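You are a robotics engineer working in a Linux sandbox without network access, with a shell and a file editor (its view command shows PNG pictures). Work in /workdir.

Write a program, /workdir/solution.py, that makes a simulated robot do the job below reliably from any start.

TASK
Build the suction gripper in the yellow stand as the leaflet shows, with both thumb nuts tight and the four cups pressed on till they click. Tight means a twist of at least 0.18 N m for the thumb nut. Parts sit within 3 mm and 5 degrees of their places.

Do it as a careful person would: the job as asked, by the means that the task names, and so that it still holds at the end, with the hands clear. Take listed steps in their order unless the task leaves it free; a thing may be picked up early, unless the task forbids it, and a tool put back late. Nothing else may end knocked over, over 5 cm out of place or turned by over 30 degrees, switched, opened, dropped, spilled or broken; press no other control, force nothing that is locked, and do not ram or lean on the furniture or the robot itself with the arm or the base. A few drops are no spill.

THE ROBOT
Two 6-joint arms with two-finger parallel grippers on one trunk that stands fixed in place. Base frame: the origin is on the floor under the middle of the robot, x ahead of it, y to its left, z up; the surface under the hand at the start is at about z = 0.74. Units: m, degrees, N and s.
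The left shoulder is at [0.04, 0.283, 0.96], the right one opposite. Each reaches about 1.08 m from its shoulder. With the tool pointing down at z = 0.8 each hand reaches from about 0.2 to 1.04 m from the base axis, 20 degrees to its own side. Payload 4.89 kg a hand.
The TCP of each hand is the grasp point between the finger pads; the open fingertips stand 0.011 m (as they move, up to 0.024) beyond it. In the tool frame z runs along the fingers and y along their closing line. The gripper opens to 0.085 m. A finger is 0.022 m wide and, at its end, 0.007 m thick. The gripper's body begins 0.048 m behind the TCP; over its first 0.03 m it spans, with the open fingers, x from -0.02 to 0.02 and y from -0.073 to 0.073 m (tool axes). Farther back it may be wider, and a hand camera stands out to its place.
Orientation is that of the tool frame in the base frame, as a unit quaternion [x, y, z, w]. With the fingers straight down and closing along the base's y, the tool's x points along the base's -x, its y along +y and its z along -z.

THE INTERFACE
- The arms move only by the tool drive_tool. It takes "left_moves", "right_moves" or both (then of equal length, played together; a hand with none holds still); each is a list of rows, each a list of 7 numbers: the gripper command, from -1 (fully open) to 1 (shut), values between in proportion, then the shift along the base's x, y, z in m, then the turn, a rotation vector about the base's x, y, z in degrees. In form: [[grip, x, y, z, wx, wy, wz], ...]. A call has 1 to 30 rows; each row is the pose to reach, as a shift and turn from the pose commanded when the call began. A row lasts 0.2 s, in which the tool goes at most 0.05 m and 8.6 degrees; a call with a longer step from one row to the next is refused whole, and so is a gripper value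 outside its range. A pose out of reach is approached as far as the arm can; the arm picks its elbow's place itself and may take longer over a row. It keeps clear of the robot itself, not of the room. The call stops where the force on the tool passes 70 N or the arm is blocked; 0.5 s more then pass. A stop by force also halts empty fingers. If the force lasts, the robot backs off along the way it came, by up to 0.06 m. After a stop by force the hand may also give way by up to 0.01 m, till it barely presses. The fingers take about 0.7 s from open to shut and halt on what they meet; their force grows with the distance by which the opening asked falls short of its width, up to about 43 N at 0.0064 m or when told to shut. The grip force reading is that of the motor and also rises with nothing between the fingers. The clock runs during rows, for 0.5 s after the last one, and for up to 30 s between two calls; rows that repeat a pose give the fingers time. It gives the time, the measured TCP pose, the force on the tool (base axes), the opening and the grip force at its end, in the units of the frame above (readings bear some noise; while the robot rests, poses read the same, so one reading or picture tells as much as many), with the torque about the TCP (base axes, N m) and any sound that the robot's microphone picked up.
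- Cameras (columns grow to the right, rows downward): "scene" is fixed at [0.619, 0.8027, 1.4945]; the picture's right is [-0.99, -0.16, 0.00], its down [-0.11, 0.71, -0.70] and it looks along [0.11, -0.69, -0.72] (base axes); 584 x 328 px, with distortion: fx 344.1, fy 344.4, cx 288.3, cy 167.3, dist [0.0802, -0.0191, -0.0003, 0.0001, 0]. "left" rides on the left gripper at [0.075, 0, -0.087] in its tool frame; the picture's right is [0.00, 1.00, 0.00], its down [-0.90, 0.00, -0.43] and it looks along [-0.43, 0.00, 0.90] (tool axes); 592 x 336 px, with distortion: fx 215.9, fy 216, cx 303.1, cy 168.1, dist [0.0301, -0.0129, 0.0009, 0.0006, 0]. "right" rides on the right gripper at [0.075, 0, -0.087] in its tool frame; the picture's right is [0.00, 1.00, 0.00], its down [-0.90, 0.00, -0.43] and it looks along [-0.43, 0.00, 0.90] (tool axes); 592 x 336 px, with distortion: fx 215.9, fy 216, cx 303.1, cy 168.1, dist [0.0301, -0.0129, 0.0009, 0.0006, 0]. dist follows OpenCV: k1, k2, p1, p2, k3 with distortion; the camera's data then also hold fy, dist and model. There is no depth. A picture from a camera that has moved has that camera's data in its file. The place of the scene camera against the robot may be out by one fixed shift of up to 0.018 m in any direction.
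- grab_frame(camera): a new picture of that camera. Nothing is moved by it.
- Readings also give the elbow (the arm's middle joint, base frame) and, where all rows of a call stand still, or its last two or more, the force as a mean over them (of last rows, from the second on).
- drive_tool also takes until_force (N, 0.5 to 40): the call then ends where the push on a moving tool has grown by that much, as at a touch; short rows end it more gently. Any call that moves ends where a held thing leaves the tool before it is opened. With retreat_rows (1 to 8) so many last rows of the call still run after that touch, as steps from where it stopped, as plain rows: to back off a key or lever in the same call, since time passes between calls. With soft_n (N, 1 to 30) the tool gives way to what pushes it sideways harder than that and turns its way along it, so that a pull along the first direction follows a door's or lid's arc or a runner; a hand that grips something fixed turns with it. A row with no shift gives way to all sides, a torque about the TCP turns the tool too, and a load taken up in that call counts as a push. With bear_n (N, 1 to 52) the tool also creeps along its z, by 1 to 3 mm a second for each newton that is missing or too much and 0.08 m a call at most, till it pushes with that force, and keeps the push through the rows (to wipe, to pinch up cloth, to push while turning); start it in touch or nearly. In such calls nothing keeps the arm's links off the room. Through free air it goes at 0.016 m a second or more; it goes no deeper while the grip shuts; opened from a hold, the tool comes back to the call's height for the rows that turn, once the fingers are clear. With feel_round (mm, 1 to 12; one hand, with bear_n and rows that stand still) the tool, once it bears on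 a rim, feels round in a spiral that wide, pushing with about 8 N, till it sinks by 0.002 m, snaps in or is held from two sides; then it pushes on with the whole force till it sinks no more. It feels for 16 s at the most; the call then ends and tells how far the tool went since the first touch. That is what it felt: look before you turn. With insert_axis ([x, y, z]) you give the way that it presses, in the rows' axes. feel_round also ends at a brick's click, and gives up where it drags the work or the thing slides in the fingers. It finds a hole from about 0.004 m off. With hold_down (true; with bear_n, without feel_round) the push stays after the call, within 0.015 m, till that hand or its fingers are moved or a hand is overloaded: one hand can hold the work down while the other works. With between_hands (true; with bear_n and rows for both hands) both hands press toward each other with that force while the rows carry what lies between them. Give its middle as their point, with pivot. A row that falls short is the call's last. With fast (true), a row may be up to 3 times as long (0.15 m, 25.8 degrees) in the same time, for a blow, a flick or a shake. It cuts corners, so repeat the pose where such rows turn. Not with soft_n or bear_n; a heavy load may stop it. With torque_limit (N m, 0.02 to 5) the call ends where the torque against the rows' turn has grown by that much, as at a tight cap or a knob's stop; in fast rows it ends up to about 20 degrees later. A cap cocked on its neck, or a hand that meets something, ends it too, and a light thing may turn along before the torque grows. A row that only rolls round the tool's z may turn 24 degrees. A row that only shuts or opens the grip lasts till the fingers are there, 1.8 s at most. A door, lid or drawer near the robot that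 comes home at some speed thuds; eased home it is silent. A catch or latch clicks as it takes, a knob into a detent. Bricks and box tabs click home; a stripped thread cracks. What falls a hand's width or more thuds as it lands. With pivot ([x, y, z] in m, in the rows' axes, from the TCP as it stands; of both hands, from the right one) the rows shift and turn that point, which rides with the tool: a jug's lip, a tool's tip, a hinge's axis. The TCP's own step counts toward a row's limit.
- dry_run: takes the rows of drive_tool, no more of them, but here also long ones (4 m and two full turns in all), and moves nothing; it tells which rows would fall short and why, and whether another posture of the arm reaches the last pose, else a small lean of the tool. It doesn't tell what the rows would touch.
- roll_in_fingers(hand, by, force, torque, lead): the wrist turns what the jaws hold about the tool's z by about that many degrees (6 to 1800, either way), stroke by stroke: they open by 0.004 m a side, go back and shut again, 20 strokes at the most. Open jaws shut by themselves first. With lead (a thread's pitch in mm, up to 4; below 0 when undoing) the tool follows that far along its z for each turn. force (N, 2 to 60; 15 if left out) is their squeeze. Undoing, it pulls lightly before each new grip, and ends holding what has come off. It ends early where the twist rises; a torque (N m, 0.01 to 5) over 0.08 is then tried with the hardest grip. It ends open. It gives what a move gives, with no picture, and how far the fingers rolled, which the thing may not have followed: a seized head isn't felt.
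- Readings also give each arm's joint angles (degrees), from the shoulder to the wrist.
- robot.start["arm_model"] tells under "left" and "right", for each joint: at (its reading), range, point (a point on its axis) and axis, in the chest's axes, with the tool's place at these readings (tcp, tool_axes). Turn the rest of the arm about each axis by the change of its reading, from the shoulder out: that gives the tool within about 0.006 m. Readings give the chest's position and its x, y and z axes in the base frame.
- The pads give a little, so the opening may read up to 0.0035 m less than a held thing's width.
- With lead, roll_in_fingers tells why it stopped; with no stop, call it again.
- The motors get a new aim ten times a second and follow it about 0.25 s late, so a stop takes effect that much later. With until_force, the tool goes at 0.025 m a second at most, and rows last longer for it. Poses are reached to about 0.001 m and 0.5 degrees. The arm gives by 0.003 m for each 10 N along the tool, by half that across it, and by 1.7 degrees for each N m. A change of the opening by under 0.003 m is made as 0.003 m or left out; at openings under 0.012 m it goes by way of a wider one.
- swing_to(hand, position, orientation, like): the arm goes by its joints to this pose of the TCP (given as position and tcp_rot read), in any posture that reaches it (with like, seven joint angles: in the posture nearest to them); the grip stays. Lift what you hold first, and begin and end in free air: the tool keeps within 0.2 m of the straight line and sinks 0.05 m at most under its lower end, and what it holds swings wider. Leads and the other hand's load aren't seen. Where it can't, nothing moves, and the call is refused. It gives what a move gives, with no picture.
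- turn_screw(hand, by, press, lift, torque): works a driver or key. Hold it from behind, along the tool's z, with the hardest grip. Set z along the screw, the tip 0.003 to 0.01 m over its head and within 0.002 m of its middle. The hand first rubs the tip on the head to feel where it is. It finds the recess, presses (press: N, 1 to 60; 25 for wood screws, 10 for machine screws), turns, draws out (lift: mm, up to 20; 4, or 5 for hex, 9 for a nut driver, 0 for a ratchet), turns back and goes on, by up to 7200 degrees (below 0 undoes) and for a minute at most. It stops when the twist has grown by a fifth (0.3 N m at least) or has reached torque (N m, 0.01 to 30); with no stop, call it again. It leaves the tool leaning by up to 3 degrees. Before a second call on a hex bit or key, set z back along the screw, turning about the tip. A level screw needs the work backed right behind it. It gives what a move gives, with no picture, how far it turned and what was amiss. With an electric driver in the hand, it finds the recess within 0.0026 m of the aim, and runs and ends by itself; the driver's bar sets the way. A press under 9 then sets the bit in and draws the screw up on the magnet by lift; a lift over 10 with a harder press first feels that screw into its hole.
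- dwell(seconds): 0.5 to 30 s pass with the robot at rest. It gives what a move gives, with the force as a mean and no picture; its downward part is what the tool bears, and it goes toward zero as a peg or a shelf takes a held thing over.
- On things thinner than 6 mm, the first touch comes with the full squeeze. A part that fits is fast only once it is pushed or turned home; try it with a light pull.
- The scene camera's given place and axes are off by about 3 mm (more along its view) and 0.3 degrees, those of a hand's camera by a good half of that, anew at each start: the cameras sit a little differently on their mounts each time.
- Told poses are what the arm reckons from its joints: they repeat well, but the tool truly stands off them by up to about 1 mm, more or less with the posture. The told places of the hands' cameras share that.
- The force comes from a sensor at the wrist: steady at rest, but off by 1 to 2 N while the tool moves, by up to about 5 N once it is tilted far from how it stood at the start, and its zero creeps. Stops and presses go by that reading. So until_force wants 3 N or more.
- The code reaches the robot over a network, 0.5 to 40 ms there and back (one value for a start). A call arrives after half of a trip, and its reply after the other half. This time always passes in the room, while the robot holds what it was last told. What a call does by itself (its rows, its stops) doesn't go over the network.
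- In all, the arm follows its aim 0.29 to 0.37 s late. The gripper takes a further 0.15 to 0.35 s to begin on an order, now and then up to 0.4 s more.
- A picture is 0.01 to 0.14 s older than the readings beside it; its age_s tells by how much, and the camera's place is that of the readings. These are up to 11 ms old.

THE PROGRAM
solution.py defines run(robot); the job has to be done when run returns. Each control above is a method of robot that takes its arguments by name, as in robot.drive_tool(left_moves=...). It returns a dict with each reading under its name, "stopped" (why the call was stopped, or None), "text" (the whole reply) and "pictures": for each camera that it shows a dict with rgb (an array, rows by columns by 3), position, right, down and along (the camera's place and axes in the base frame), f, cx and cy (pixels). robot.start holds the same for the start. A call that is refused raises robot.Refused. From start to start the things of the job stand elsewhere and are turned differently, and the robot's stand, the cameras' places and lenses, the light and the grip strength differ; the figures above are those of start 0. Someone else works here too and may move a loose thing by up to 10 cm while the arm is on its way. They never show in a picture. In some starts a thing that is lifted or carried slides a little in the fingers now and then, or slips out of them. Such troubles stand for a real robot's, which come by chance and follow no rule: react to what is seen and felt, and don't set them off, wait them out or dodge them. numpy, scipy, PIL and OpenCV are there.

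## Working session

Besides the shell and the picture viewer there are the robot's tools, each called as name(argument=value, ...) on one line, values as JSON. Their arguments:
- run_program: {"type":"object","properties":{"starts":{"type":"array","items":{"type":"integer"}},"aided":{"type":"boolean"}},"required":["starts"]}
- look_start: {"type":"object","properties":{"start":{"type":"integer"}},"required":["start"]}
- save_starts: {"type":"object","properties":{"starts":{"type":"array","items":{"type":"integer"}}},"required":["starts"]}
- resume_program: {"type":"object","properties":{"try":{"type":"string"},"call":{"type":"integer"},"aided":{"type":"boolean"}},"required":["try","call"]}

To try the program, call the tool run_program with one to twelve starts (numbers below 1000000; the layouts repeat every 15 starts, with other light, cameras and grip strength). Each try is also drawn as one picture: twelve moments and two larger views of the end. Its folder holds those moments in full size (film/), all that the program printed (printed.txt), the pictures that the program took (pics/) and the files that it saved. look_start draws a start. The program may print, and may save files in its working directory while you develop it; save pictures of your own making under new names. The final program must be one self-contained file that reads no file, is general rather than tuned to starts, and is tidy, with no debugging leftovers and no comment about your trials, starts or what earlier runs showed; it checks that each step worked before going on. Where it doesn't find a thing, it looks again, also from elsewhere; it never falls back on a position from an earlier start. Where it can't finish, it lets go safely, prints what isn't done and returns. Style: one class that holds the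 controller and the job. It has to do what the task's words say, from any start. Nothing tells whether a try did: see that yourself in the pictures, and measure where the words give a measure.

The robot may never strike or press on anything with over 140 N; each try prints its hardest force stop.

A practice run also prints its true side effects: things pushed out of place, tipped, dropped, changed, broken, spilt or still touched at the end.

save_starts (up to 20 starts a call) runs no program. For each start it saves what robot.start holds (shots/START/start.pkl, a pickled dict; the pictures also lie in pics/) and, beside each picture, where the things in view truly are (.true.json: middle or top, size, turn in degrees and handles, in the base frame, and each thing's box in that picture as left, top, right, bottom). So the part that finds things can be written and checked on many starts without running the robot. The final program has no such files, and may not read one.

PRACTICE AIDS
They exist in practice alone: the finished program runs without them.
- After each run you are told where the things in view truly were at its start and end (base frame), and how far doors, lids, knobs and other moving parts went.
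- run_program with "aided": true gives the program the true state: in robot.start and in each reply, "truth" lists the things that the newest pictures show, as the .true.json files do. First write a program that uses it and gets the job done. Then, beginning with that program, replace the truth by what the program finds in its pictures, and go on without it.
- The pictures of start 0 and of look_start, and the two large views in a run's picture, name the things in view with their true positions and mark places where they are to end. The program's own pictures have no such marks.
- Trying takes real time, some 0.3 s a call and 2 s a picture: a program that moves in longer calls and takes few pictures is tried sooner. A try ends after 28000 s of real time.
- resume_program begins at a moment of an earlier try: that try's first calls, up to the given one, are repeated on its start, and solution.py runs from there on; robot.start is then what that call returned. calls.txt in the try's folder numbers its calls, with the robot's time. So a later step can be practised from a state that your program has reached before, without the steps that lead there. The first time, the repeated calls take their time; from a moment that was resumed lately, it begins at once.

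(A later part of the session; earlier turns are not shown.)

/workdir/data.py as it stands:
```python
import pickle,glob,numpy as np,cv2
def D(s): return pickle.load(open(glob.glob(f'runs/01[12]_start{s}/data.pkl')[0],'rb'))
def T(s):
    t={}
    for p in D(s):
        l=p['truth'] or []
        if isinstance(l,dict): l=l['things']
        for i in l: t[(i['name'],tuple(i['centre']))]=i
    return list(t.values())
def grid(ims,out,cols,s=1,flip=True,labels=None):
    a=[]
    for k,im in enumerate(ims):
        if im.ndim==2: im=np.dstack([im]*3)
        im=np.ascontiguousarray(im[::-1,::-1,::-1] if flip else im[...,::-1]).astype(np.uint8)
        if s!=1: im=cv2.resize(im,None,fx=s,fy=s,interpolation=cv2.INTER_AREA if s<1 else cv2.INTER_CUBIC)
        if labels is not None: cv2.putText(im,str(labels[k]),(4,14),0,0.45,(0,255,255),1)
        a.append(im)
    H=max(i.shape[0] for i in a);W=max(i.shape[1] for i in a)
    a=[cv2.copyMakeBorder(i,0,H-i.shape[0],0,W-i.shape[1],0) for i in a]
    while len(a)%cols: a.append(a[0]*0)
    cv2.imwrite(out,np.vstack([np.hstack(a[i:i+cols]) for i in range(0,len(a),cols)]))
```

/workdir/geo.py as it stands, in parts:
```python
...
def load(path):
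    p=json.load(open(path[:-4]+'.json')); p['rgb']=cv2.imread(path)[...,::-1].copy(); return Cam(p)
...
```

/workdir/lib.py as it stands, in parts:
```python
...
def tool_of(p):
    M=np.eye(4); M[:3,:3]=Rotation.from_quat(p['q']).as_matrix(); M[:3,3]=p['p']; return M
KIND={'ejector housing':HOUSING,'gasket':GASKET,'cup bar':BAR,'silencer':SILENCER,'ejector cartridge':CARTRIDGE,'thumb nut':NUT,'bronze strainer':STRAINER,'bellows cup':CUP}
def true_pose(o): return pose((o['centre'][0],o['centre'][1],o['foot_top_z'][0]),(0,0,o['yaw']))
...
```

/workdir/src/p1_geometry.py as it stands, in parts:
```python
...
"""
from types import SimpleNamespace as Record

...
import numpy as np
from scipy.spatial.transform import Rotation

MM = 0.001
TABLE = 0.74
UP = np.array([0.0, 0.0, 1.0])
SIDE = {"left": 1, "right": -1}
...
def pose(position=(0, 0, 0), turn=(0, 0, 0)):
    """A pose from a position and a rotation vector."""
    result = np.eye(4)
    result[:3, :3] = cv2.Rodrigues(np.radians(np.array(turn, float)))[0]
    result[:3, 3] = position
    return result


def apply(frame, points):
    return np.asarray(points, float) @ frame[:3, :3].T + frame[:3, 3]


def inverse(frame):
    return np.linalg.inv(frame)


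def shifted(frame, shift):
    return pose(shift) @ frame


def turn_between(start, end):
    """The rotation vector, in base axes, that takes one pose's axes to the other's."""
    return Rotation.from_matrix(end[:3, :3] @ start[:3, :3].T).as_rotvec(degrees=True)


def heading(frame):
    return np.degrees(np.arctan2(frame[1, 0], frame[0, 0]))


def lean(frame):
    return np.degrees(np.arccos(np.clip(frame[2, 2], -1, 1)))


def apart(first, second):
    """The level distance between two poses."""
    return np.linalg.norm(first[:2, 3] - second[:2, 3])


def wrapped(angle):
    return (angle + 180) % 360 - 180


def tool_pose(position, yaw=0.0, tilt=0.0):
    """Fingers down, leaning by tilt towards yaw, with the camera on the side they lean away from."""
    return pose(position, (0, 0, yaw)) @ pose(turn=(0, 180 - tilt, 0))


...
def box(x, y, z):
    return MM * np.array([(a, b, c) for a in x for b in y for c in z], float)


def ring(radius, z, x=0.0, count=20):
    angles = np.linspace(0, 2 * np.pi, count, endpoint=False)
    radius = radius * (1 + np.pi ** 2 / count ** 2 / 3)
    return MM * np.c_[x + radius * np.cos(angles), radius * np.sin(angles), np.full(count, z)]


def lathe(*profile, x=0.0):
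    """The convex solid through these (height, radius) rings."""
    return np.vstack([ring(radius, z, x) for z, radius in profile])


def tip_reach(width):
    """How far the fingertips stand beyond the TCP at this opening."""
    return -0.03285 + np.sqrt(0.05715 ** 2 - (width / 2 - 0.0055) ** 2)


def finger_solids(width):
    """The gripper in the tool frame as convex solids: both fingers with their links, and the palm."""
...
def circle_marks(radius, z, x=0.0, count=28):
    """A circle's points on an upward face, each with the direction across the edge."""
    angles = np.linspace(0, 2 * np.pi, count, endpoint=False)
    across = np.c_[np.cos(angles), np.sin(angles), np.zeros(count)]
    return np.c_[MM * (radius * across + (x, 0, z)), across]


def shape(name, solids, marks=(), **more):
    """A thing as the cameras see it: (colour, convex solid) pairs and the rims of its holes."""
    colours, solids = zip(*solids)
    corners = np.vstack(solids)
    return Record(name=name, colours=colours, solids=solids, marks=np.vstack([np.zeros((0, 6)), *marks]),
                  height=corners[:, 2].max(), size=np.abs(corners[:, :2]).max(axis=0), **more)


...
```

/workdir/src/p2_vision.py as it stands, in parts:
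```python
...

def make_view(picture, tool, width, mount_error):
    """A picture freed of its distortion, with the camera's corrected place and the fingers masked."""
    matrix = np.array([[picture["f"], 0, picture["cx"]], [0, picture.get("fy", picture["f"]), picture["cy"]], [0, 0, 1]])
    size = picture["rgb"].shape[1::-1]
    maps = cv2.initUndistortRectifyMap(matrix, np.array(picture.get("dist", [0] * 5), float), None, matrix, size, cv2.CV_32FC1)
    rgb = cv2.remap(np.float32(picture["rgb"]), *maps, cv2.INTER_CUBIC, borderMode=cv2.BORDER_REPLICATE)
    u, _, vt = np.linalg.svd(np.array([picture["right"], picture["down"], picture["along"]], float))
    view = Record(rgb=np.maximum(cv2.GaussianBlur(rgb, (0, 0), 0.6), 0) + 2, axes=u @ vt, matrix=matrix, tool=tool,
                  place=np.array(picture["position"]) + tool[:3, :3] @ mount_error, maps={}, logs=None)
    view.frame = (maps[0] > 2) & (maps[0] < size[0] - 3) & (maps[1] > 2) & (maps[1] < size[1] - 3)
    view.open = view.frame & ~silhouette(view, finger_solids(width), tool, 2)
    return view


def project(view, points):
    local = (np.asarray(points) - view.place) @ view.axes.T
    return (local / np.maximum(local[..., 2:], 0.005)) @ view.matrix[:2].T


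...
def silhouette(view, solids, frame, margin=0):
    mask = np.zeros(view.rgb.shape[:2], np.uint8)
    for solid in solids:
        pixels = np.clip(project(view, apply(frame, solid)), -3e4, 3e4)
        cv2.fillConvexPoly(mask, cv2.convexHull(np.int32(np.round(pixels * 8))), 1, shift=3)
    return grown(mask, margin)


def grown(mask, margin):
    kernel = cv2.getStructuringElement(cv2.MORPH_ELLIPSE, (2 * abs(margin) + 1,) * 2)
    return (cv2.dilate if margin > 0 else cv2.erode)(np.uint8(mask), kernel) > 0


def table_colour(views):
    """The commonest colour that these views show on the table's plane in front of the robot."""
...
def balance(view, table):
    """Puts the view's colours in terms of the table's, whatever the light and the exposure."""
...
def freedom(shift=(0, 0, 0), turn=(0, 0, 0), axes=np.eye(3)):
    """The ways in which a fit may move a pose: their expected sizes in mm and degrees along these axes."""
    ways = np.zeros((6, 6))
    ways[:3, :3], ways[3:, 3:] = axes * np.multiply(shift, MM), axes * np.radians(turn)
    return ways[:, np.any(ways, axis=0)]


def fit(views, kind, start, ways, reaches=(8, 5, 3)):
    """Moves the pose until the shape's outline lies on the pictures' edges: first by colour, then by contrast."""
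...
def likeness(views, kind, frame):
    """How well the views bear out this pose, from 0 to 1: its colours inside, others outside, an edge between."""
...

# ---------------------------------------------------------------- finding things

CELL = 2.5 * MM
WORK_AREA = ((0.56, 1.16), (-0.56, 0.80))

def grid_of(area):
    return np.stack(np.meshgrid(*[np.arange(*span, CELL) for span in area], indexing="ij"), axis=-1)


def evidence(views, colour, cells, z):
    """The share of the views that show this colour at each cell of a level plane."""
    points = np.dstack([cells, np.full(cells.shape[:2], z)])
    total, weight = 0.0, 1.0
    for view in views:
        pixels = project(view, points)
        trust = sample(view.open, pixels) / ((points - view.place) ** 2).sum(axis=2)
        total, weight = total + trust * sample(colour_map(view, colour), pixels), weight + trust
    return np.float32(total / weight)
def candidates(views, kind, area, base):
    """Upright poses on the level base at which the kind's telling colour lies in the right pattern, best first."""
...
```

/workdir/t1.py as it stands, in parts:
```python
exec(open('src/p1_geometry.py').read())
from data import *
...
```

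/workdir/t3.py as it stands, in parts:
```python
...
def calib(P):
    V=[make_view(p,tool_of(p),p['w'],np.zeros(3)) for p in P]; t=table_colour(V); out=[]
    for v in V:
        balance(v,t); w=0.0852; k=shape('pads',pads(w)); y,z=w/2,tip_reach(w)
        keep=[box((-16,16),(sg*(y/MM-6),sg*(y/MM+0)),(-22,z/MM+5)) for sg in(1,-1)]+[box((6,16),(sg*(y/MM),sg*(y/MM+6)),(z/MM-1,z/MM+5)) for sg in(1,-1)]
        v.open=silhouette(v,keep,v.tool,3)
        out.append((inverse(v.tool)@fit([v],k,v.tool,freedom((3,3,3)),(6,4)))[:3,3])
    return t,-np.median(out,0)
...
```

View /workdir/start0/pics/000_scene.png

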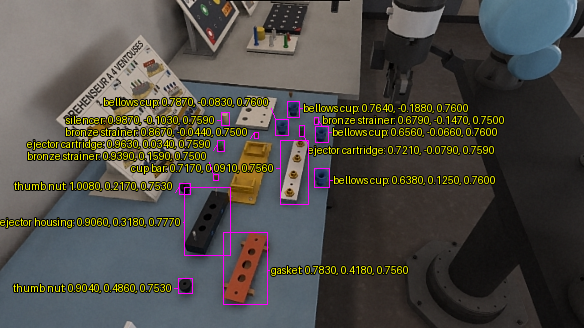

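```bash
cd /workdir && cat t5.py | head -40; cat > t9.py <<'E'
from t3 import *
B={0:(-.19,.2,-.33),2:(.95,0,-2.39),4:(-.24,.65,.85),5:(.2,-1.05,-.11),9:(1.37,.9,-2.89),10:(-.78,1.7,-2.52),11:(.9,.85,-.35),13:(.65,-1.3,-2.32)}
out=[]
for s,b in B.items():
    d=D(s) if s else None
    P=[p for p in pickle.load(open(f'runs/013_start{s}/data.pkl','rb')) if 'rgb' in p and p['w']>0.084]
    t,m=calib(P); m2=calib(d[:4])[1] if s else m
    print(s,np.round(m*1000,2),np.round(m2*1000,2),'bundle-pads',np.round(b-m*1000,2)); out.append(b-m*1000)
print(np.mean(out,0),np.std(out,0))
E
python3 t9.py
```

```text
from lib import *
from scipy.optimize import least_squares
Y={0:.11,2:.01,4:.06,5:.01,9:.01,10:.21,11:.01,13:.11}
def corrected(v0,m):
    v=Record(**vars(v0)); Rt=v0.tool[:3,:3]
    v.place=v0.place+Rt@m[:3]*MM; v.axes=v0.axes@Rotation.from_rotvec(Rt@m[3:6],degrees=True).as_matrix().T; return v
res={}
if __name__=='__main__':
  for s,yy in Y.items():
    d=pickle.load(open(f'runs/013_start{s}/data.pkl','rb')); P=[p for p in d if p['tag'] in('spin','tilt')]
    zt=np.mean([p['p'][2]-tip_reach(p['w']) for p in d if p['tag']=='touch'][:2])
    V=[make_view(p,tool_of(p),p['w'],np.zeros(3)) for p in P]; t=table_colour(V)
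    for v in V: balance(v,t)
    x=np.zeros(13)
    PL=shape('p',[('yellow',box((-125,125),(-42,42),(0,8)))]); CR=[box(e,(-32,32),(8,36)) for e in((-95,-53),(53,95))]
    def sp(x): return pose((0.85+x[6]*MM,yy+x[7]*MM,zt-0.008+x[12]*MM),(0,0,90+x[8]))
    for reach,byc in((10,True),(5,True),(2.5,False),(1.5,False)):
        obs=[]
        for v0 in V:
            v=corrected(v0,x); f=sp(x); v.open=v0.open&~silhouette(v,CR,f,1)
            e=outline(v,PL,f); o,c=edge_offsets(v,PL,e,reach,byc); k=c>0.5; e=e[k]
            loc=apply(inverse(f),e[:,:3]); obs.append((v0,loc,e[:,3:5],project(v,e[:,:3])+o[k,None]*e[:,3:5]))
        def r(x):
            out=[]
            for v0,loc,n,uv in obs:
                l=loc*[1+x[9]/250,1+x[10]/84,1]
                out.append(((project(corrected(v0,x),apply(sp(x),l))-uv)*n).sum(1)+x[11])
            return np.r_[np.concatenate(out),x[12]*100]
        sol=least_squares(r,x,loss='soft_l1',f_scale=0.3 if not byc else 1.5); x=sol.x
    print(s,'mount',np.round(x[:3],2),np.round(x[3:6],2),'stand',np.round(x[6:9],2),'dims',np.round(x[9:11],2),'swell %.2f'%x[11],'rms %.2f'%np.median(np.abs(sol.fun)))
    res[s]=x
  pickle.dump(res,open('mounts.pkl','wb'))
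0 [-1.25  0.57  0.71] [-1.25  0.57  0.71] bundle-pads [ 1.06 -0.37 -1.04]
2 [ 0.14 -0.9  -1.13] [ 1.37 -1.16 -1.17] bundle-pads [ 0.81  0.9  -1.26]
4 [-1.18  0.68  1.92] [-1.73  0.53  2.24] bundle-pads [ 0.94 -0.03 -1.07]
5 [-1.38 -1.28  0.78] [-1.93 -1.23  0.92] bundle-pads [ 1.58  0.23 -0.89]
9 [ 1.44  0.92 -1.76] [ 1.92  1.62 -2.66] bundle-pads [-0.07 -0.02 -1.13]
10 [-0.93  1.78 -0.82] [-0.98  2.59 -0.93] bundle-pads [ 0.15 -0.08 -1.7 ]
11 [0.33 0.52 0.95] [0.11 1.14 0.99] bundle-pads [ 0.57  0.33 -1.3 ]
13 [-0.04 -0.33 -1.12] [-1.1  -0.4  -0.74] bundle-pads [ 0.69 -0.97 -1.2 ]
[ 0.7158061  -0.0012648  -1.19938864] [0.4862819  0.50635499 0.22594595]
```

```bash
cd /workdir && cat > t10.py <<'E'
from t3 import *
def camof(p):
    M=np.eye(4); u,_,vt=np.linalg.svd(np.array([p['right'],p['down'],p['along']]).T); M[:3,:3]=u@vt; M[:3,3]=p['position']; return M
for s in (2,13,9):
    A=[p for p in pickle.load(open(f'runs/013_start{s}/data.pkl','rb')) if 'rgb' in p and p['w']>0.084]; Bq=[p for p in D(s) if p['hand']=='left' and p['w']>0.084]
    for P in (A,Bq):
        M=[inverse(tool_of(p))@camof(p) for p in P]
        t=np.array([m[:3,3] for m in M])*1000; r=np.array([turn_between(M[0],m) for m in M])
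        print(s,len(P),'mount',t.mean(0).round(2),t.std(0).round(2),'rot sd',r.std(0).round(3),Rotation.from_matrix([m[:3,:3] for m in M]).mean().as_euler('xyz',degrees=True).round(2),P[0]['f'],P[0]['cx'],P[0]['cy'])
ims=[]
for s in (2,13):
    A=[p for p in pickle.load(open(f'runs/013_start{s}/data.pkl','rb')) if 'rgb' in p and p['w']>0.084]; Bq=[p for p in D(s) if p['hand']=='left']
    for p in (A[0],Bq[0],Bq[1]): ims.append(p['rgb'][150:300,180:430])
grid(ims,'pics/a.png',3,s=2,flip=False)
E
python3 t10.py
```

```text
2 13 mount [ 74.99   0.3  -87.09] [0.79 0.88 0.21] rot sd [0.076 0.093 0.046] [-2.548e+01  2.000e-02  8.990e+01] 215.9 303.1 168.1
2 11 mount [ 74.23   0.89 -87.02] [0.28 0.2  0.16] rot sd [0.027 0.04  0.045] [-25.53   0.13  89.93] 215.9 303.1 168.1
13 13 mount [ 75.28  -0.21 -87.11] [0.86 1.01 0.16] rot sd [0.05  0.014 0.034] [-2.549e+01  1.000e-02  9.003e+01] 215.9 303.1 168.1
13 12 mount [ 76.09  -0.66 -87.28] [0.18 0.26 0.24] rot sd [0.032 0.044 0.03 ] [-25.47  -0.    90.06] 215.9 303.1 168.1
9 13 mount [ 7.484e+01 -5.000e-02 -8.713e+01] [0.63 0.73 0.17] rot sd [0.048 0.034 0.044] [-2.547e+01 -2.000e-02  9.007e+01] 215.9 303.1 168.1
9 10 mount [ 74.32  -0.5  -87.07] [0.14 0.3  0.34] rot sd [0.03  0.039 0.052] [-2.545e+01 -3.000e-02  9.006e+01] 215.9 303.1 168.1
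```

View /workdir/pics/a.png

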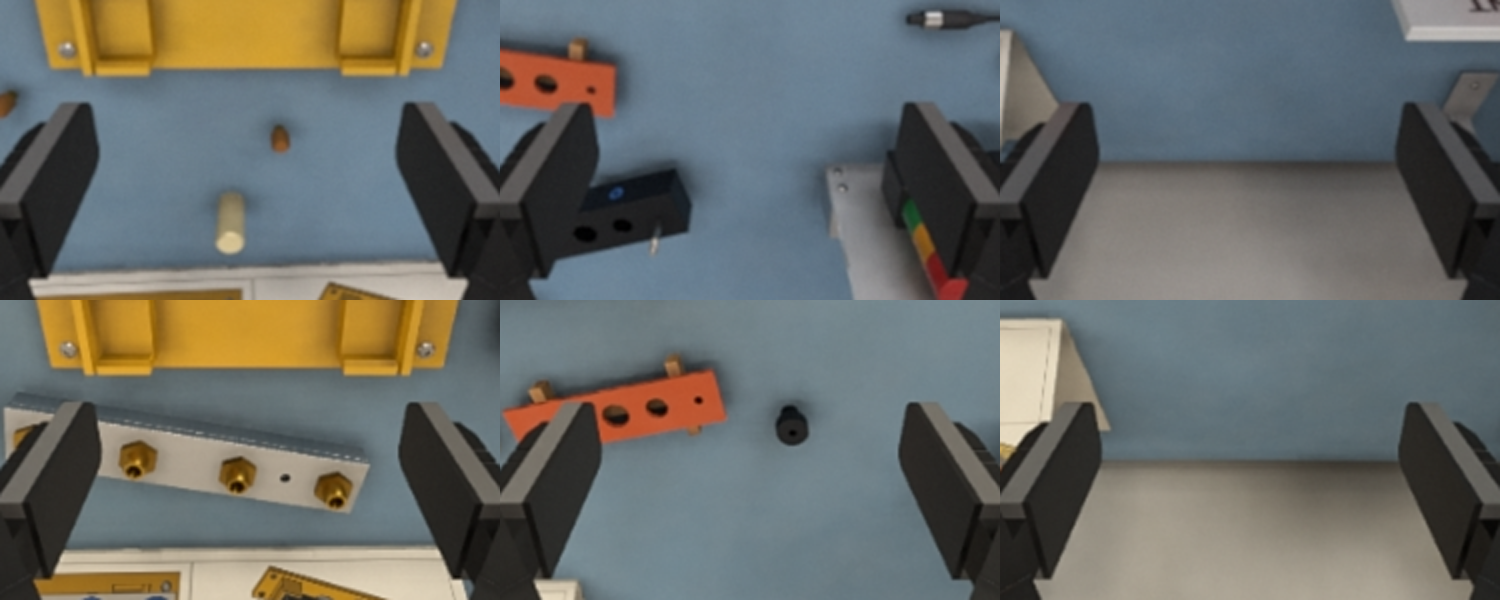

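```bash
cd /workdir && cat > t11.py <<'E'
from t3 import *
np.set_printoptions(suppress=True,linewidth=200)
for s in (0,2,13,9):
    A=[p for p in pickle.load(open(f'runs/013_start{s}/data.pkl','rb')) if 'rgb' in p]
    e=np.array([p['position']-apply(tool_of(p),(0.075,0,-0.087)) for p in A])*1000
    print(s,'spin x',e[:12,0].round(1),'y',e[:12,1].round(1),'z',e[:12,2].round(1))
    if s:
      for h in('left','right'):
        e=np.array([p['position']-apply(tool_of(p),(0.075,0,-0.087)) for p in D(s) if p['hand']==h])*1000
        print('   ',h,e.mean(0).round(2),e.std(0).round(2))
E
python3 t11.py
```

```text
0 spin x [-0.6 -0.4 -0.3 -0.6 -0.8 -0.4 -0.6 -0.8 -0.7 -0.7 -0.8 -0.5] y [-1.1 -1.3 -1.3 -1.5 -1.2 -1.  -0.8 -1.1 -1.  -0.9 -1.3 -1.1] z [-0.1  0.  -0.1  0.2  0.4  0.4  0.1  0.2  0.1  0.3  0.1  0.1]
2 spin x [1.  1.1 1.1 1.3 0.7 1.  1.  1.1 1.1 1.2 0.6 1.1] y [0.7 0.7 0.4 0.6 0.5 0.3 0.6 0.8 0.8 0.8 0.6 0.9] z [ 0.   0.2 -0.2 -0.2 -0.1  0.1  0.2  0.3  0.2  0.2 -0.  -0. ]
    left [0.98 0.71 0.15] [0.11 0.15 0.1 ]
    right [-0.26  1.04  0.06] [0.09 0.11 0.18]
13 spin x [-1.4 -1.2 -1.3 -1.5 -1.5 -1.6 -1.3 -1.2 -1.2 -1.2 -1.4 -1.3] y [-0.3 -0.2 -0.3 -0.5 -0.5 -0.3 -0.3 -0.4 -0.3 -0.5 -0.6 -0.3] z [ 0.2  0.2 -0.   0.1  0.1  0.1 -0.1 -0.   0.1  0.2 -0.1  0.3]
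    left [-1.27 -0.42  0.15] [0.13 0.13 0.14]
    right [-0.37 -1.33  0.11] [0.15 0.23 0.09]
9 spin x [0.6 0.9 0.6 0.9 0.8 0.7 0.7 0.6 0.7 0.8 0.4 0.8] y [-0.7 -0.7 -0.9 -0.7 -0.8 -0.7 -0.5 -0.4 -0.5 -0.6 -0.7 -0.7] z [0.3 0.3 0.2 0.1 0.2 0.  0.2 0.2 0.2 0.2 0.1 0. ]
    left [ 0.62 -0.66  0.18] [0.12 0.17 0.21]
    right [0.75 0.21 0.14] [0.18 0.09 0.17]
```

```bash
cd /workdir && python3 - <<'E'
import re
s=open('src/p2_vision.py').read()
old=s[s.index('def make_view'):s.index('def project')]
new='''CAMERA_AXES = np.array([(0, 1, 0), (-0.9028, 0, -0.43), (-0.43, 0, 0.9028)])
CAMERA_PLACE = MM * np.array([75, 0, -87])


def make_view(picture, tcp, width, mount):
    """A picture freed of its distortion, taken from the mount's place in the tool frame, with the fingers masked."""
    matrix = np.array([[picture["f"], 0, picture["cx"]], [0, picture.get("fy", picture["f"]), picture["cy"]], [0, 0, 1]])
    size = picture["rgb"].shape[1::-1]
    maps = cv2.initUndistortRectifyMap(matrix, np.array(picture.get("dist", [0] * 5), float), None, matrix, size, cv2.CV_32FC1)
    rgb = cv2.remap(np.float32(picture["rgb"]), *maps, cv2.INTER_CUBIC, borderMode=cv2.BORDER_REPLICATE)
    u, _, vt = np.linalg.svd(np.array([picture["right"], picture["down"], picture["along"]], float))
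    axes, tool = u @ vt, pose(tcp)
    tool[:3, :3] = axes.T @ CAMERA_AXES
    view = Record(rgb=np.maximum(cv2.GaussianBlur(rgb, (0, 0), 0.6), 0) + 2, axes=axes, matrix=matrix, tool=tool,
                  place=apply(tool, mount), maps={}, logs=None)
    view.frame = (maps[0] > 2) & (maps[0] < size[0] - 3) & (maps[1] > 2) & (maps[1] < size[1] - 3)
    view.open = view.frame & ~silhouette(view, finger_solids(width), tool, 2)
    return view


'''
open('src/p2_vision.py','w').write(s.replace(old,new))
E
cat > t9.py <<'E'
from lib import *
import sys
np.set_printoptions(suppress=True,linewidth=200)
def pads(w):
    y,z=w/MM/2,tip_reach(w)/MM
    return [('dark',np.vstack([box((-11,11),(s*y,s*(y+7.3)),(z-37.5,z-3.5)),box((-7.5,7.5),(s*y,s*(y+7.3)),[z])])) for s in(1,-1)]
def calib(P):
    V=[make_view(p,p['p'],p['w'],CAMERA_PLACE) for p in P]; t=table_colour(V); out=[]
    for v in V:
        balance(v,t); w=0.0852; k=shape('pads',pads(w)); y,z=w/2,tip_reach(w)
        keep=[box((-16,16),(sg*(y/MM-6),sg*(y/MM+0)),(-22,z/MM+5)) for sg in(1,-1)]+[box((6,16),(sg*(y/MM),sg*(y/MM+6)),(z/MM-1,z/MM+5)) for sg in(1,-1)]
        v.open=silhouette(v,keep,v.tool,3)
        out.append((inverse(v.tool)@fit([v],k,v.tool,freedom((3,3,3)),(6,4)))[:3,3])
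    return t,-np.median(out,0),np.std(out,0)
if __name__=='__main__':
  B={0:(-.19,.2,-.33),2:(.95,0,-2.39),4:(-.24,.65,.85),5:(.2,-1.05,-.11),9:(1.37,.9,-2.89),10:(-.78,1.7,-2.52),11:(.9,.85,-.35),13:(.65,-1.3,-2.32)}
  out=[]
  for s,b in B.items():
    d=D(s) if s else None
    P=[p for p in pickle.load(open(f'runs/013_start{s}/data.pkl','rb')) if 'rgb' in p and p['w']>0.084]
    t,m,sd=calib(P); m2=calib(d[:4])[1] if s else m
    print(s,np.round(m*1000,2),np.round(sd*1000,2),np.round(m2*1000,2),'bundle-pads',np.round(b-m*1000,2)); out.append(b-m*1000)
  print(np.mean(out,0),np.std(out,0))
E
python3 t9.py
```

```text
0 [-0.65 -0.24  0.5 ] [0.07 0.02 0.08] [-0.65 -0.24  0.5 ] bundle-pads [ 0.46  0.44 -0.83]
2 [ 0.24 -0.07 -1.29] [0.07 0.02 0.12] [ 0.24 -0.05 -1.2 ] bundle-pads [ 0.71  0.07 -1.1 ]
4 [-0.73  1.02  1.79] [0.06 0.01 0.06] [-0.73  1.02  1.77] bundle-pads [ 0.49 -0.37 -0.94]
5 [-0.72 -1.31  0.65] [0.06 0.02 0.05] [-0.72 -1.3   0.6 ] bundle-pads [ 0.92  0.26 -0.76]
9 [ 0.86  0.62 -1.97] [0.07 0.02 0.06] [ 0.89  0.64 -1.98] bundle-pads [ 0.51  0.28 -0.92]
10 [-1.48  1.49 -0.99] [0.1  0.03 0.11] [-1.48  1.5  -0.9 ] bundle-pads [ 0.7   0.21 -1.53]
11 [0.13 0.15 0.67] [0.04 0.01 0.06] [0.12 0.17 0.73] bundle-pads [ 0.77  0.7  -1.02]
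13 [ 0.19 -0.87 -1.19] [0.04 0.01 0.05] [ 0.19 -0.87 -1.19] bundle-pads [ 0.46 -0.43 -1.13]
[ 0.62821927  0.14571085 -1.0257149 ] [0.15985137 0.35842323 0.22318449]
```

```bash
cd /workdir && python3 - <<'E'
s=open('src/p1_geometry.py').read()
old=s[s.index('def shape('):]
new='''def shape(name, solids, marks=(), key=0, handles=()):
    """A thing as (colour, convex solid) pairs, with the rims of its holes; it is sought by the key solid's colour."""
    colours, solids = zip(*solids)
    corners = np.vstack(solids)
    size = np.abs(corners[:, :2]).max(axis=0)
    return Record(name=name, colours=colours, solids=solids, marks=np.vstack([np.zeros((0, 6)), *marks]), key=key,
                  handles=handles, height=corners[:, 2].max(), size=size, round=size[0] < 1.1 * size[1])


def handle(width, floor, squeeze=7, x=0, spins=range(0, 360, 15)):
    """A place to grip: its width, the fingertips' least height, and the turns about its axis that suit it."""
    return Record(width=width * MM, floor=floor * MM, squeeze=squeeze * MM, x=x * MM, spins=spins)


def upper_part(kind, height):
    """What shows of a shape that is sunk in this deep."""
    solids = [(c, np.maximum(s, (-1, -1, height))) for c, s in zip(kind.colours, kind.solids) if s[:, 2].max() > height + MM]
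    return shape(kind.name, solids, [kind.marks], key=max(kind.key - len(kind.solids) + len(solids), 0))


STUDS, NIPPLES, ACROSS, ALONG = (-68, 68), (-102, -34, 34, 102), (0, 180), (90, 270)
STAND = shape("stand", [("yellow", box((-125, 125), (-42, 42), (2, 8)))]
              + [("yellow", box(ends, (-29, 29), (8, 34))) for ends in ((-91, -55), (55, 91))])
BLOCK = shape("parts block", [("white", box((-87, 87), (-57, 57), (4, 18)))])
REST = shape("gasket rest", [("bronze", box((-70, 70), (-14, 14), (0, 14)))]
             + [("bronze", box(ends, (-34, 34), (0, 14))) for ends in ((-61, -47), (47, 61))])
HOUSING = shape("housing", [("dark", box((-85, 85), (-23, 23), (10, 40)))]
                + [("white", lathe((40, 3), (74, 3), x=x)) for x in STUDS],
                [circle_marks(10.3, 40), circle_marks(8.3, 40, -34), circle_marks(8.3, 40, 34)],
                handles=[handle(46, 18, spins=ACROSS)] + [handle(6, 43, x=x, spins=ALONG) for x in STUDS])
GASKET = shape("gasket", [("red", box((-85, 85), (-23, 23), (0, 4)))], [circle_marks(3.5, 4, x, 14) for x in STUDS],
               handles=[handle(46, -2, squeeze=3.5, spins=ACROSS)])
BAR = shape("cup bar", [("white", box((-122, 122), (-23, 23), [18]))]
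            + [("yellow", lathe((19, 12), (22, 12), (33, 7.5), x=x)) for x in NIPPLES],
            [circle_marks(3.7, 18, x, 14) for x in STUDS] + [circle_marks(4.5, 33, x, 20) for x in NIPPLES], key=1,
            handles=[handle(46, 4, spins=ACROSS)] + [handle(15, 23, x=x, spins=ALONG) for x in NIPPLES[1:3]])
SILENCER = shape("silencer", [("cream", lathe((0, 10), (39, 10)))], handles=[handle(20, 27)])
CARTRIDGE = shape("cartridge", [("dull", lathe((0, 8), (24, 8))), ("green", lathe((24, 8), (39, 8)))], key=1,
                  handles=[handle(16, 27)])
NUT = shape("thumb nut", [("dark", lathe((0, 7.8), (13, 7.8))), ("dark", lathe((13, 13), (27, 13)))], key=1,
            handles=[handle(26, 17)])
STRAINER = shape("strainer", [("yellow", lathe((0, 3.8), (8, 3.8))), ("bronze", lathe((8, 6.5), (19, 6.5), (21, 5)))],
                 key=1, handles=[handle(13, 10)])
CUP = shape("cup", [("blue", lathe((0, 13), (12, 13))), ("blue", lathe((12, 13), (16, 17.5), (21, 13))),
                    ("blue", lathe((21, 13), (25.5, 17.5), (31, 13))), ("blue", lathe((31, 13), (39.5, 20)))],
            key=2, handles=[handle(40, 14, squeeze=12)])


def step(kind, host, places, seat, entry, force, tilt):
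    """A line of the leaflet.  The part's foot goes to these places along its host and to the height seat in it;
    it first meets the host when entry higher, is pressed with force, and the tool may lean by tilt meanwhile."""
    return Record(kind=kind, host=host, seats=[pose((x * MM, 0, seat * MM)) for x in places], entry=entry * MM,
                  force=force, tilt=tilt)


LEAFLET = [
    step(HOUSING, STAND, [0], 12, 12, 8, 20),
    step(SILENCER, HOUSING, [0], 15, 25, 6, 20),
    step(CARTRIDGE, HOUSING, (-34, 34), 15, 25, 6, 20),
    step(GASKET, HOUSING, [0], 40, 34, 4, 0),
    step(BAR, HOUSING, [0], 44, 30, 8, 10),
    step(NUT, HOUSING, STUDS, 62, 12, 5, 0),
    step(STRAINER, BAR, NIPPLES, 25, 8, 4, 20),
    step(CUP, BAR, NIPPLES, 23, 23, 20, 20),
]
'''
s=s.replace(old,new).replace('from types import','from functools import lru_cache\nfrom types import').replace('from scipy.spatial','from scipy.ndimage import maximum_filter1d\nfrom scipy.spatial')
open('src/p1_geometry.py','w').write(s)
s=open('src/p2_vision.py').read()
s=s.replace('''# ---------------------------------------------------------------- finding things
''','''def masked(view, things):
    """The view without what these things cover."""
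    free = view.open.copy()
    for thing in things:
        free &= ~silhouette(view, thing.kind.solids, thing.frame, 2)
    return Record(**{**vars(view), "open": free})


def true_mount(views, width):
    """Where the camera really sits in the tool frame, from how it sees the open pads' inner edges and tips."""
    y, z = width / MM / 2, tip_reach(width) / MM
    pad = np.vstack([box((-11, 11), (y, y + 7.3), (z - 37.5, z - 3.5)), box((-7.5, 7.5), (y, y + 7.3), [z])])
    pads = shape("pads", [("dark", pad), ("dark", pad * (1, -1, 1))])
    zones = [zone * (1, side, 1) for side in (1, -1)
             for zone in (box((-16, 16), (y - 6, y), (-22, z + 5)), box((6, 16), (y, y + 6), (z - 1, z + 5)))]
    errors = []
    for view in views:
        edges = Record(**{**vars(view), "open": silhouette(view, zones, view.tool, 3)})
        errors.append((inverse(view.tool) @ fit([edges], pads, view.tool, freedom((3, 3, 3)), (6, 4)))[:3, 3])
    return CAMERA_PLACE - np.median(errors, axis=0)


# ---------------------------------------------------------------- finding things
''')
s=s.replace('''def grid_of(area):
    return np.stack(np.meshgrid(*[np.arange(*span, CELL) for span in area], indexing="ij"), axis=-1)
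''','''def grid_of(area):
    return np.stack(np.meshgrid(*[np.arange(*span, CELL) for span in area], indexing="ij"), axis=-1)


CELLS = grid_of(WORK_AREA)


def cell_of(points):
    """The index of the cell under each point."""
    index = np.int32((np.asarray(points)[..., :2] - CELLS[0, 0]) / CELL + 0.5)
    return np.clip(index[..., 0], 0, CELLS.shape[0] - 1), np.clip(index[..., 1], 0, CELLS.shape[1] - 1)
''')
open('src/p2_vision.py','w').write(s)
E
cat > src/p3_planning.py <<'E'


# ---------------------------------------------------------------- room for the arm

REACH = 0.806
HOVER = 45 * MM


def arm_posture(hand, tool):
    """For this pose: how far the arm stretches, its last joint's angle, the way it points, and its wrist joints."""
    shoulder = np.array([0.06, 0.42 * SIDE[hand], 0.96])
    wrist = tool[:3, 3] - 0.242 * tool[:3, 2]
    x, y, _ = wrist - shoulder
    bearing = np.arctan2(y, x) + SIDE[hand] * np.arcsin(0.134 / np.hypot(x, y))
    ahead, across = np.array([np.cos(bearing), np.sin(bearing), 0]), np.array([-np.sin(bearing), np.cos(bearing), 0])
    link = UP * (tool[:3, 2] @ ahead) - ahead * tool[2, 2]
    link /= np.linalg.norm(link)
    joints = [wrist, wrist - 0.1 * link, wrist - 0.1 * link + 0.134 * SIDE[hand] * across]
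    return Record(stretch=np.linalg.norm(joints[2] - shoulder), ahead=ahead, joints=np.array(joints),
                  roll=np.degrees(np.arctan2(-tool[:3, 1] @ link, -tool[:3, 0] @ link)))


def filled(solids, spacing=5 * MM):
    """Points along the edges and diagonals of convex solids, about this far apart."""
    points = []
    for solid in solids:
        first, second = np.triu_indices(len(solid), 1)
        for share in np.linspace(0, 1, int(np.ptp(solid, axis=0).max() / spacing) + 2):
            points.append(solid[first] + share * (solid[second] - solid[first]))
    points = np.vstack([*solids, *points])
    return points[np.unique(np.round(points / spacing), axis=0, return_index=True)[1]]


@lru_cache(maxsize=None)
def hand_points(width):
    """The hand at this opening as points in the tool frame, and the spare room that each should have."""
    fingers = finger_solids(width)
    bulk = [box((64, 96), (-18, 18), (-117, -82)), box((30, 64), (-15, 15), (-117, -97)), box((-55, -30), (-30, 30), (-140, -90))]
    groups = [filled(fingers[:2] + fingers[5:7]), filled(fingers[2:5] + fingers[7:], 10 * MM),
              np.vstack([filled(bulk, 10 * MM)] + [ring(40, z) for z in range(-95, -240, -15)])]
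    return np.vstack(groups), np.repeat([0, 4 * MM, 8 * MM], [len(group) for group in groups])


def height_map(things, ground=None):
    """The top of whatever stands on each cell."""
    heights = np.full(CELLS.shape[:2], TABLE, np.float32)
    solids = [apply(thing.frame, solid) for thing in things for solid in thing.kind.solids]
    for corners in sorted(solids, key=lambda corners: corners[:, 2].max()):
        spots = (corners[:, 1::-1] - CELLS[0, 0, ::-1]) / CELL
        cv2.fillConvexPoly(heights, cv2.convexHull(np.int32(np.round(spots * 8))), float(corners[:, 2].max()), shift=3)
    return heights if ground is None else np.maximum(heights, ground)


def distance_from(mask):
    return cv2.distanceTransform(np.uint8(~mask), cv2.DIST_L2, 5) * CELL


def surroundings(views, things):
    """The cells of the bare table top, and guessed heights of the other things on it: the broader, the taller."""
    known = grown(height_map(things) > TABLE + MM, 7)
    bare = grown(grown(evidence(views, "table", CELLS, TABLE) > 0.25, -1), 1) | known
    _, labels, stats, _ = cv2.connectedComponentsWithStats(np.uint8(bare), connectivity=4)
    top = labels == 1 + np.argmax(stats[1:, cv2.CC_STAT_AREA])
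    other = np.maximum.accumulate(grown(top, -3), axis=0) & ~top
    return top, TABLE + np.minimum(3 * distance_from(~other), 0.3)


def room_in(heights):
    """At each level over the table, each cell's distance from what reaches that level."""
    return np.array([distance_from(heights > TABLE + level * CELL + MM / 2) for level in range(50)]) - CELL / 2


def clearance(room, points, spare):
    """The least sideways gap that these points keep beyond their spare room; below zero if they touch."""
    levels = (points[:, 2] - spare - TABLE) / CELL
    if levels.min() < 0:
        return -1.0
    return (room[(np.minimum(levels, len(room) - 1).astype(int), *cell_of(points))] - spare).min()


def rating(hand, tool, width, room):
    """How well a pose suits the arm and the room round it; None if it can't be taken from straight above."""
    arm = arm_posture(hand, tool)
    stretch = arm_posture(hand, shifted(tool, HOVER * UP)).stretch
    if stretch > REACH or abs(arm.roll) > 165:
        return None
    points, spare = hand_points(width)
    gap = min(clearance(room, apply(tool, points), spare), clearance(room, arm.joints, 0.06))
    if gap < MM:
        return None
    return 10 * np.sqrt(min(gap / (12 * MM), 1)) - abs(arm.roll) / 150 - max(stretch - 0.79, 0) * 60


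# ---------------------------------------------------------------- paths

def state_of(hand, tool):
    """A tool pose as (x, y, z, yaw, tilt), with yaw wound as the arm's last joint is."""
    yaw = np.arctan2(-tool[0, 1], tool[1, 1])
    tilt = np.arctan2(tool[:2, 2] @ (np.cos(yaw), np.sin(yaw)), -tool[2, 2])
    roll = arm_posture(hand, tool).roll
    return np.array([*tool[:3, 3], roll + wrapped(np.degrees(yaw) - roll), np.degrees(tilt)])


def pose_of(state):
    return tool_pose(state[:3], *state[3:])


def between(first, second, pace):
    """The states after the first, up to the second, in steps that one row can take."""
    change = second - first
    count = max(np.linalg.norm(change[:3]) / pace, np.linalg.norm(change[3:]) / 7.5, 1)
    return np.linspace(first, second, int(np.ceil(count)) + 1)[1:]


def route(hand, start, goal, points, heights, pace):
    """States that lift these points of the tool frame, take them over everything on the way and lower them."""
    first, last = state_of(hand, start), state_of(hand, goal)
    states = np.vstack([first, between(first, last, pace)])
    heights = cv2.dilate(heights, cv2.getStructuringElement(cv2.MORPH_ELLIPSE, (13, 13)))
    for _ in range(3):
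        needed = []
        for state in states:
            arm = arm_posture(hand, pose_of(state))
            state[:3] -= arm.ahead * max(arm.stretch - REACH - 4 * MM, 0)
            placed = np.vstack([apply(pose_of(state), points), arm.joints - 0.05 * UP])
            needed.append(state[2] + (heights[cell_of(placed)] - placed[:, 2]).max() + 20 * MM)
        needed = np.maximum(maximum_filter1d(needed, 3), states[:, 2])
        states[:, 2] = np.minimum(np.maximum.accumulate(needed), np.maximum.accumulate(needed[::-1])[::-1])
    lifted, lowered = (np.r_[end[:2], min(end[2] + HOVER, over[2]), end[3:]] for end, over in ((first, states[0]), (last, states[-1])))
    corners = [first, lifted, *states, lowered, last]
    return np.vstack([last] if np.allclose(corners, last) else
                     [between(a, b, pace) for a, b in zip(corners, corners[1:]) if not np.allclose(a, b)])


# ---------------------------------------------------------------- grips

def grip_pose(grip, tilt, floor, depth):
    """The tool in the frame of a handle: the pads' lowest corner at floor, the other at most depth past the axis."""
    sine, cosine = np.sin(np.radians(abs(tilt))), np.cos(np.radians(tilt))
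    past = min(MM * (22 * cosine - 11 * max(1 - abs(tilt) / 45, 0)), depth)
    tip = (np.sign(tilt) * (past - 11 * MM * cosine), 0, floor + 11 * MM * sine)
    return tool_pose(tip, 0, tilt) @ pose((0, 0, -tip_reach(grip.width - grip.squeeze / 3)))


def upright(frame):
    return lean(frame) < 8


def flipped(kind, frame):
    """The pose of the shape turned end for end in the same place."""
    return frame @ pose((0, 0, kind.height), (180, 0, 0))


def grip_frames(kind, frame, grip):
    """The handle's frames in which the fingers would close level."""
    spins = grip.spins
    if kind.round and 8 < lean(frame) < 172:
        spins = np.degrees(np.arctan2(frame[2, 1], frame[2, 0])) + np.array(ACROSS)
    return [frame @ pose((grip.x, 0, 0), (0, 0, spin)) for spin in spins]


def best_move(kind, frame, goals, grips, tilts, room, hands=tuple(SIDE)):
    """The best way to take the part from this pose to one of the (pose, cost) goals in a single grip, or None.
    grips are (handle, floor, depth) as grip_pose takes them."""
    best = None
    for grip, floor, depth in grips:
        starts = grip_frames(kind, frame, grip)
        ends = [(end, cost) for goal, cost in goals for end in grip_frames(kind, goal, grip)]
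        for hand, tilt in ((hand, tilt) for tilt in sorted(tilts, key=abs) for hand in hands):
            price = abs(tilt) / 8 + (5 if grip.x else 0)
            if best and best.score > 20 - price:
                continue
            held = grip_pose(grip, tilt, floor, depth)
            picks = [(rating(hand, start @ held, grip.width + 14 * MM, room), start) for start in starts]
            picks = [(score, state_of(hand, start @ held), start) for score, start in picks if score is not None]
            for end, cost in ends if picks else ():
                score = rating(hand, shifted(end @ held, 3 * MM * UP), grip.width + 8 * MM, room)
                if score is None:
                    continue
                yaw = state_of(hand, end @ held)[3]
                total, start = max(((score + other - abs(state[3] - yaw) / 150 - price - cost, start)
                                    for other, state, start in picks), key=lambda pair: pair[0])
                if not best or total > best.score:
                    best = Record(score=total, hand=hand, grip=grip, pick=start @ held, put=end @ held,
                                  held=inverse(start @ held) @ frame)
    return best


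def free_spots(kind, frame, heights, top, next_place, hands):
    """Places on the table with room for the part, where one of these hands can take it from above, as goals."""
    free = distance_from((heights > TABLE + MM) | ~grown(top, -8))
    spots = CELLS[::4, ::4].reshape(-1, 2)
    reach = np.min([np.hypot(spots[:, 0] - 0.06, spots[:, 1] - 0.42 * SIDE[hand]) for hand in hands], axis=0)
    way = np.linalg.norm(spots - frame[:2, 3], axis=1) + np.linalg.norm(spots - next_place[:2, 3], axis=1)
    goals = []
    for yaw in [0] if kind.round else heading(frame) + np.arange(-45, 46, 15):
        spine = apply(pose(turn=(0, 0, yaw)), np.linspace(-1, 1, 9)[:, None] * (kind.size[0] - kind.size[1], 0, 0))
        gap = free[cell_of(spots[:, None] + spine[:, :2])].min(axis=1) - kind.size[1]
        cost = np.where((reach < 0.89) & (gap > 12 * MM), 8 * way + 150 * np.maximum(45 * MM - gap, 0), np.inf)
        for _ in range(8 if kind.round else 3):
            choice = np.argmin(cost)
            if np.isfinite(cost[choice]):
                goals.append((pose((*spots[choice], TABLE), (0, 0, yaw)), cost[choice]))
            cost[np.linalg.norm(spots - spots[choice], axis=1) < 0.09] = np.inf
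    least = min((cost for _, cost in goals), default=0)
    return [(goal, cost - least) for goal, cost in goals]
E
cat > t12.py <<'E'
from lib import *
import time,sys
def views(s,idx=range(8)):
    d=D(s); C={}
    for h,P in (('left',d[:4]),('right',d[4:8])):
        V=[make_view(p,p['p'],p['w'],CAMERA_PLACE) for p in P]; t=table_colour(V)
        for v in V: balance(v,t)
        C[h]=t,true_mount(V,P[0]['w'])
    V=[]
    for i in idx:
        p=d[i]; v=make_view(p,p['p'],p['w'],C[p['hand']][1]); balance(v,C[p['hand']][0]); V.append(v)
    return V
def world(s,V):
    th=[Record(kind=KIND[o['name']],frame=true_pose(o)) for o in T(s) if o['name'] in KIND]
    for k in (STAND,BLOCK):
        F=[fit(V,k,c,freedom((10,10,1),(0,0,5)),(6,4,3)) for c in candidates(V,k,WORK_AREA,TABLE)[:3]]
        th.append(Record(kind=k,frame=max(F,key=lambda f:likeness(V,k,f))))
    g=[t for t in th if t.kind is GASKET][0]; th.append(Record(kind=REST,frame=shifted(g.frame,(0,0,-0.014))))
    return th
if __name__=='__main__':
    ims=[]; W={}
    for s in range(1,16):
        V=views(s); th=world(s,V); top,ground=surroundings(V,th); H=height_map(th,ground); W[s]=([(t.kind.name,t.frame) for t in th],top,ground)
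        im=cv2.applyColorMap(np.uint8(np.clip(np.sqrt((H-TABLE+1e-6)/0.3)*255,0,255)),cv2.COLORMAP_JET)[...,::-1].copy(); im[~top&(H<TABLE+1e-4)]=90; ims.append(im)
    pickle.dump(W,open('worlds.pkl','wb'))
    grid(ims,'pics/a.png',3,s=0.9,labels=range(1,16))
E
time python3 t12.py
```

```text
real	0m32.198s
user	0m31.533s
sys	0m1.083s
```

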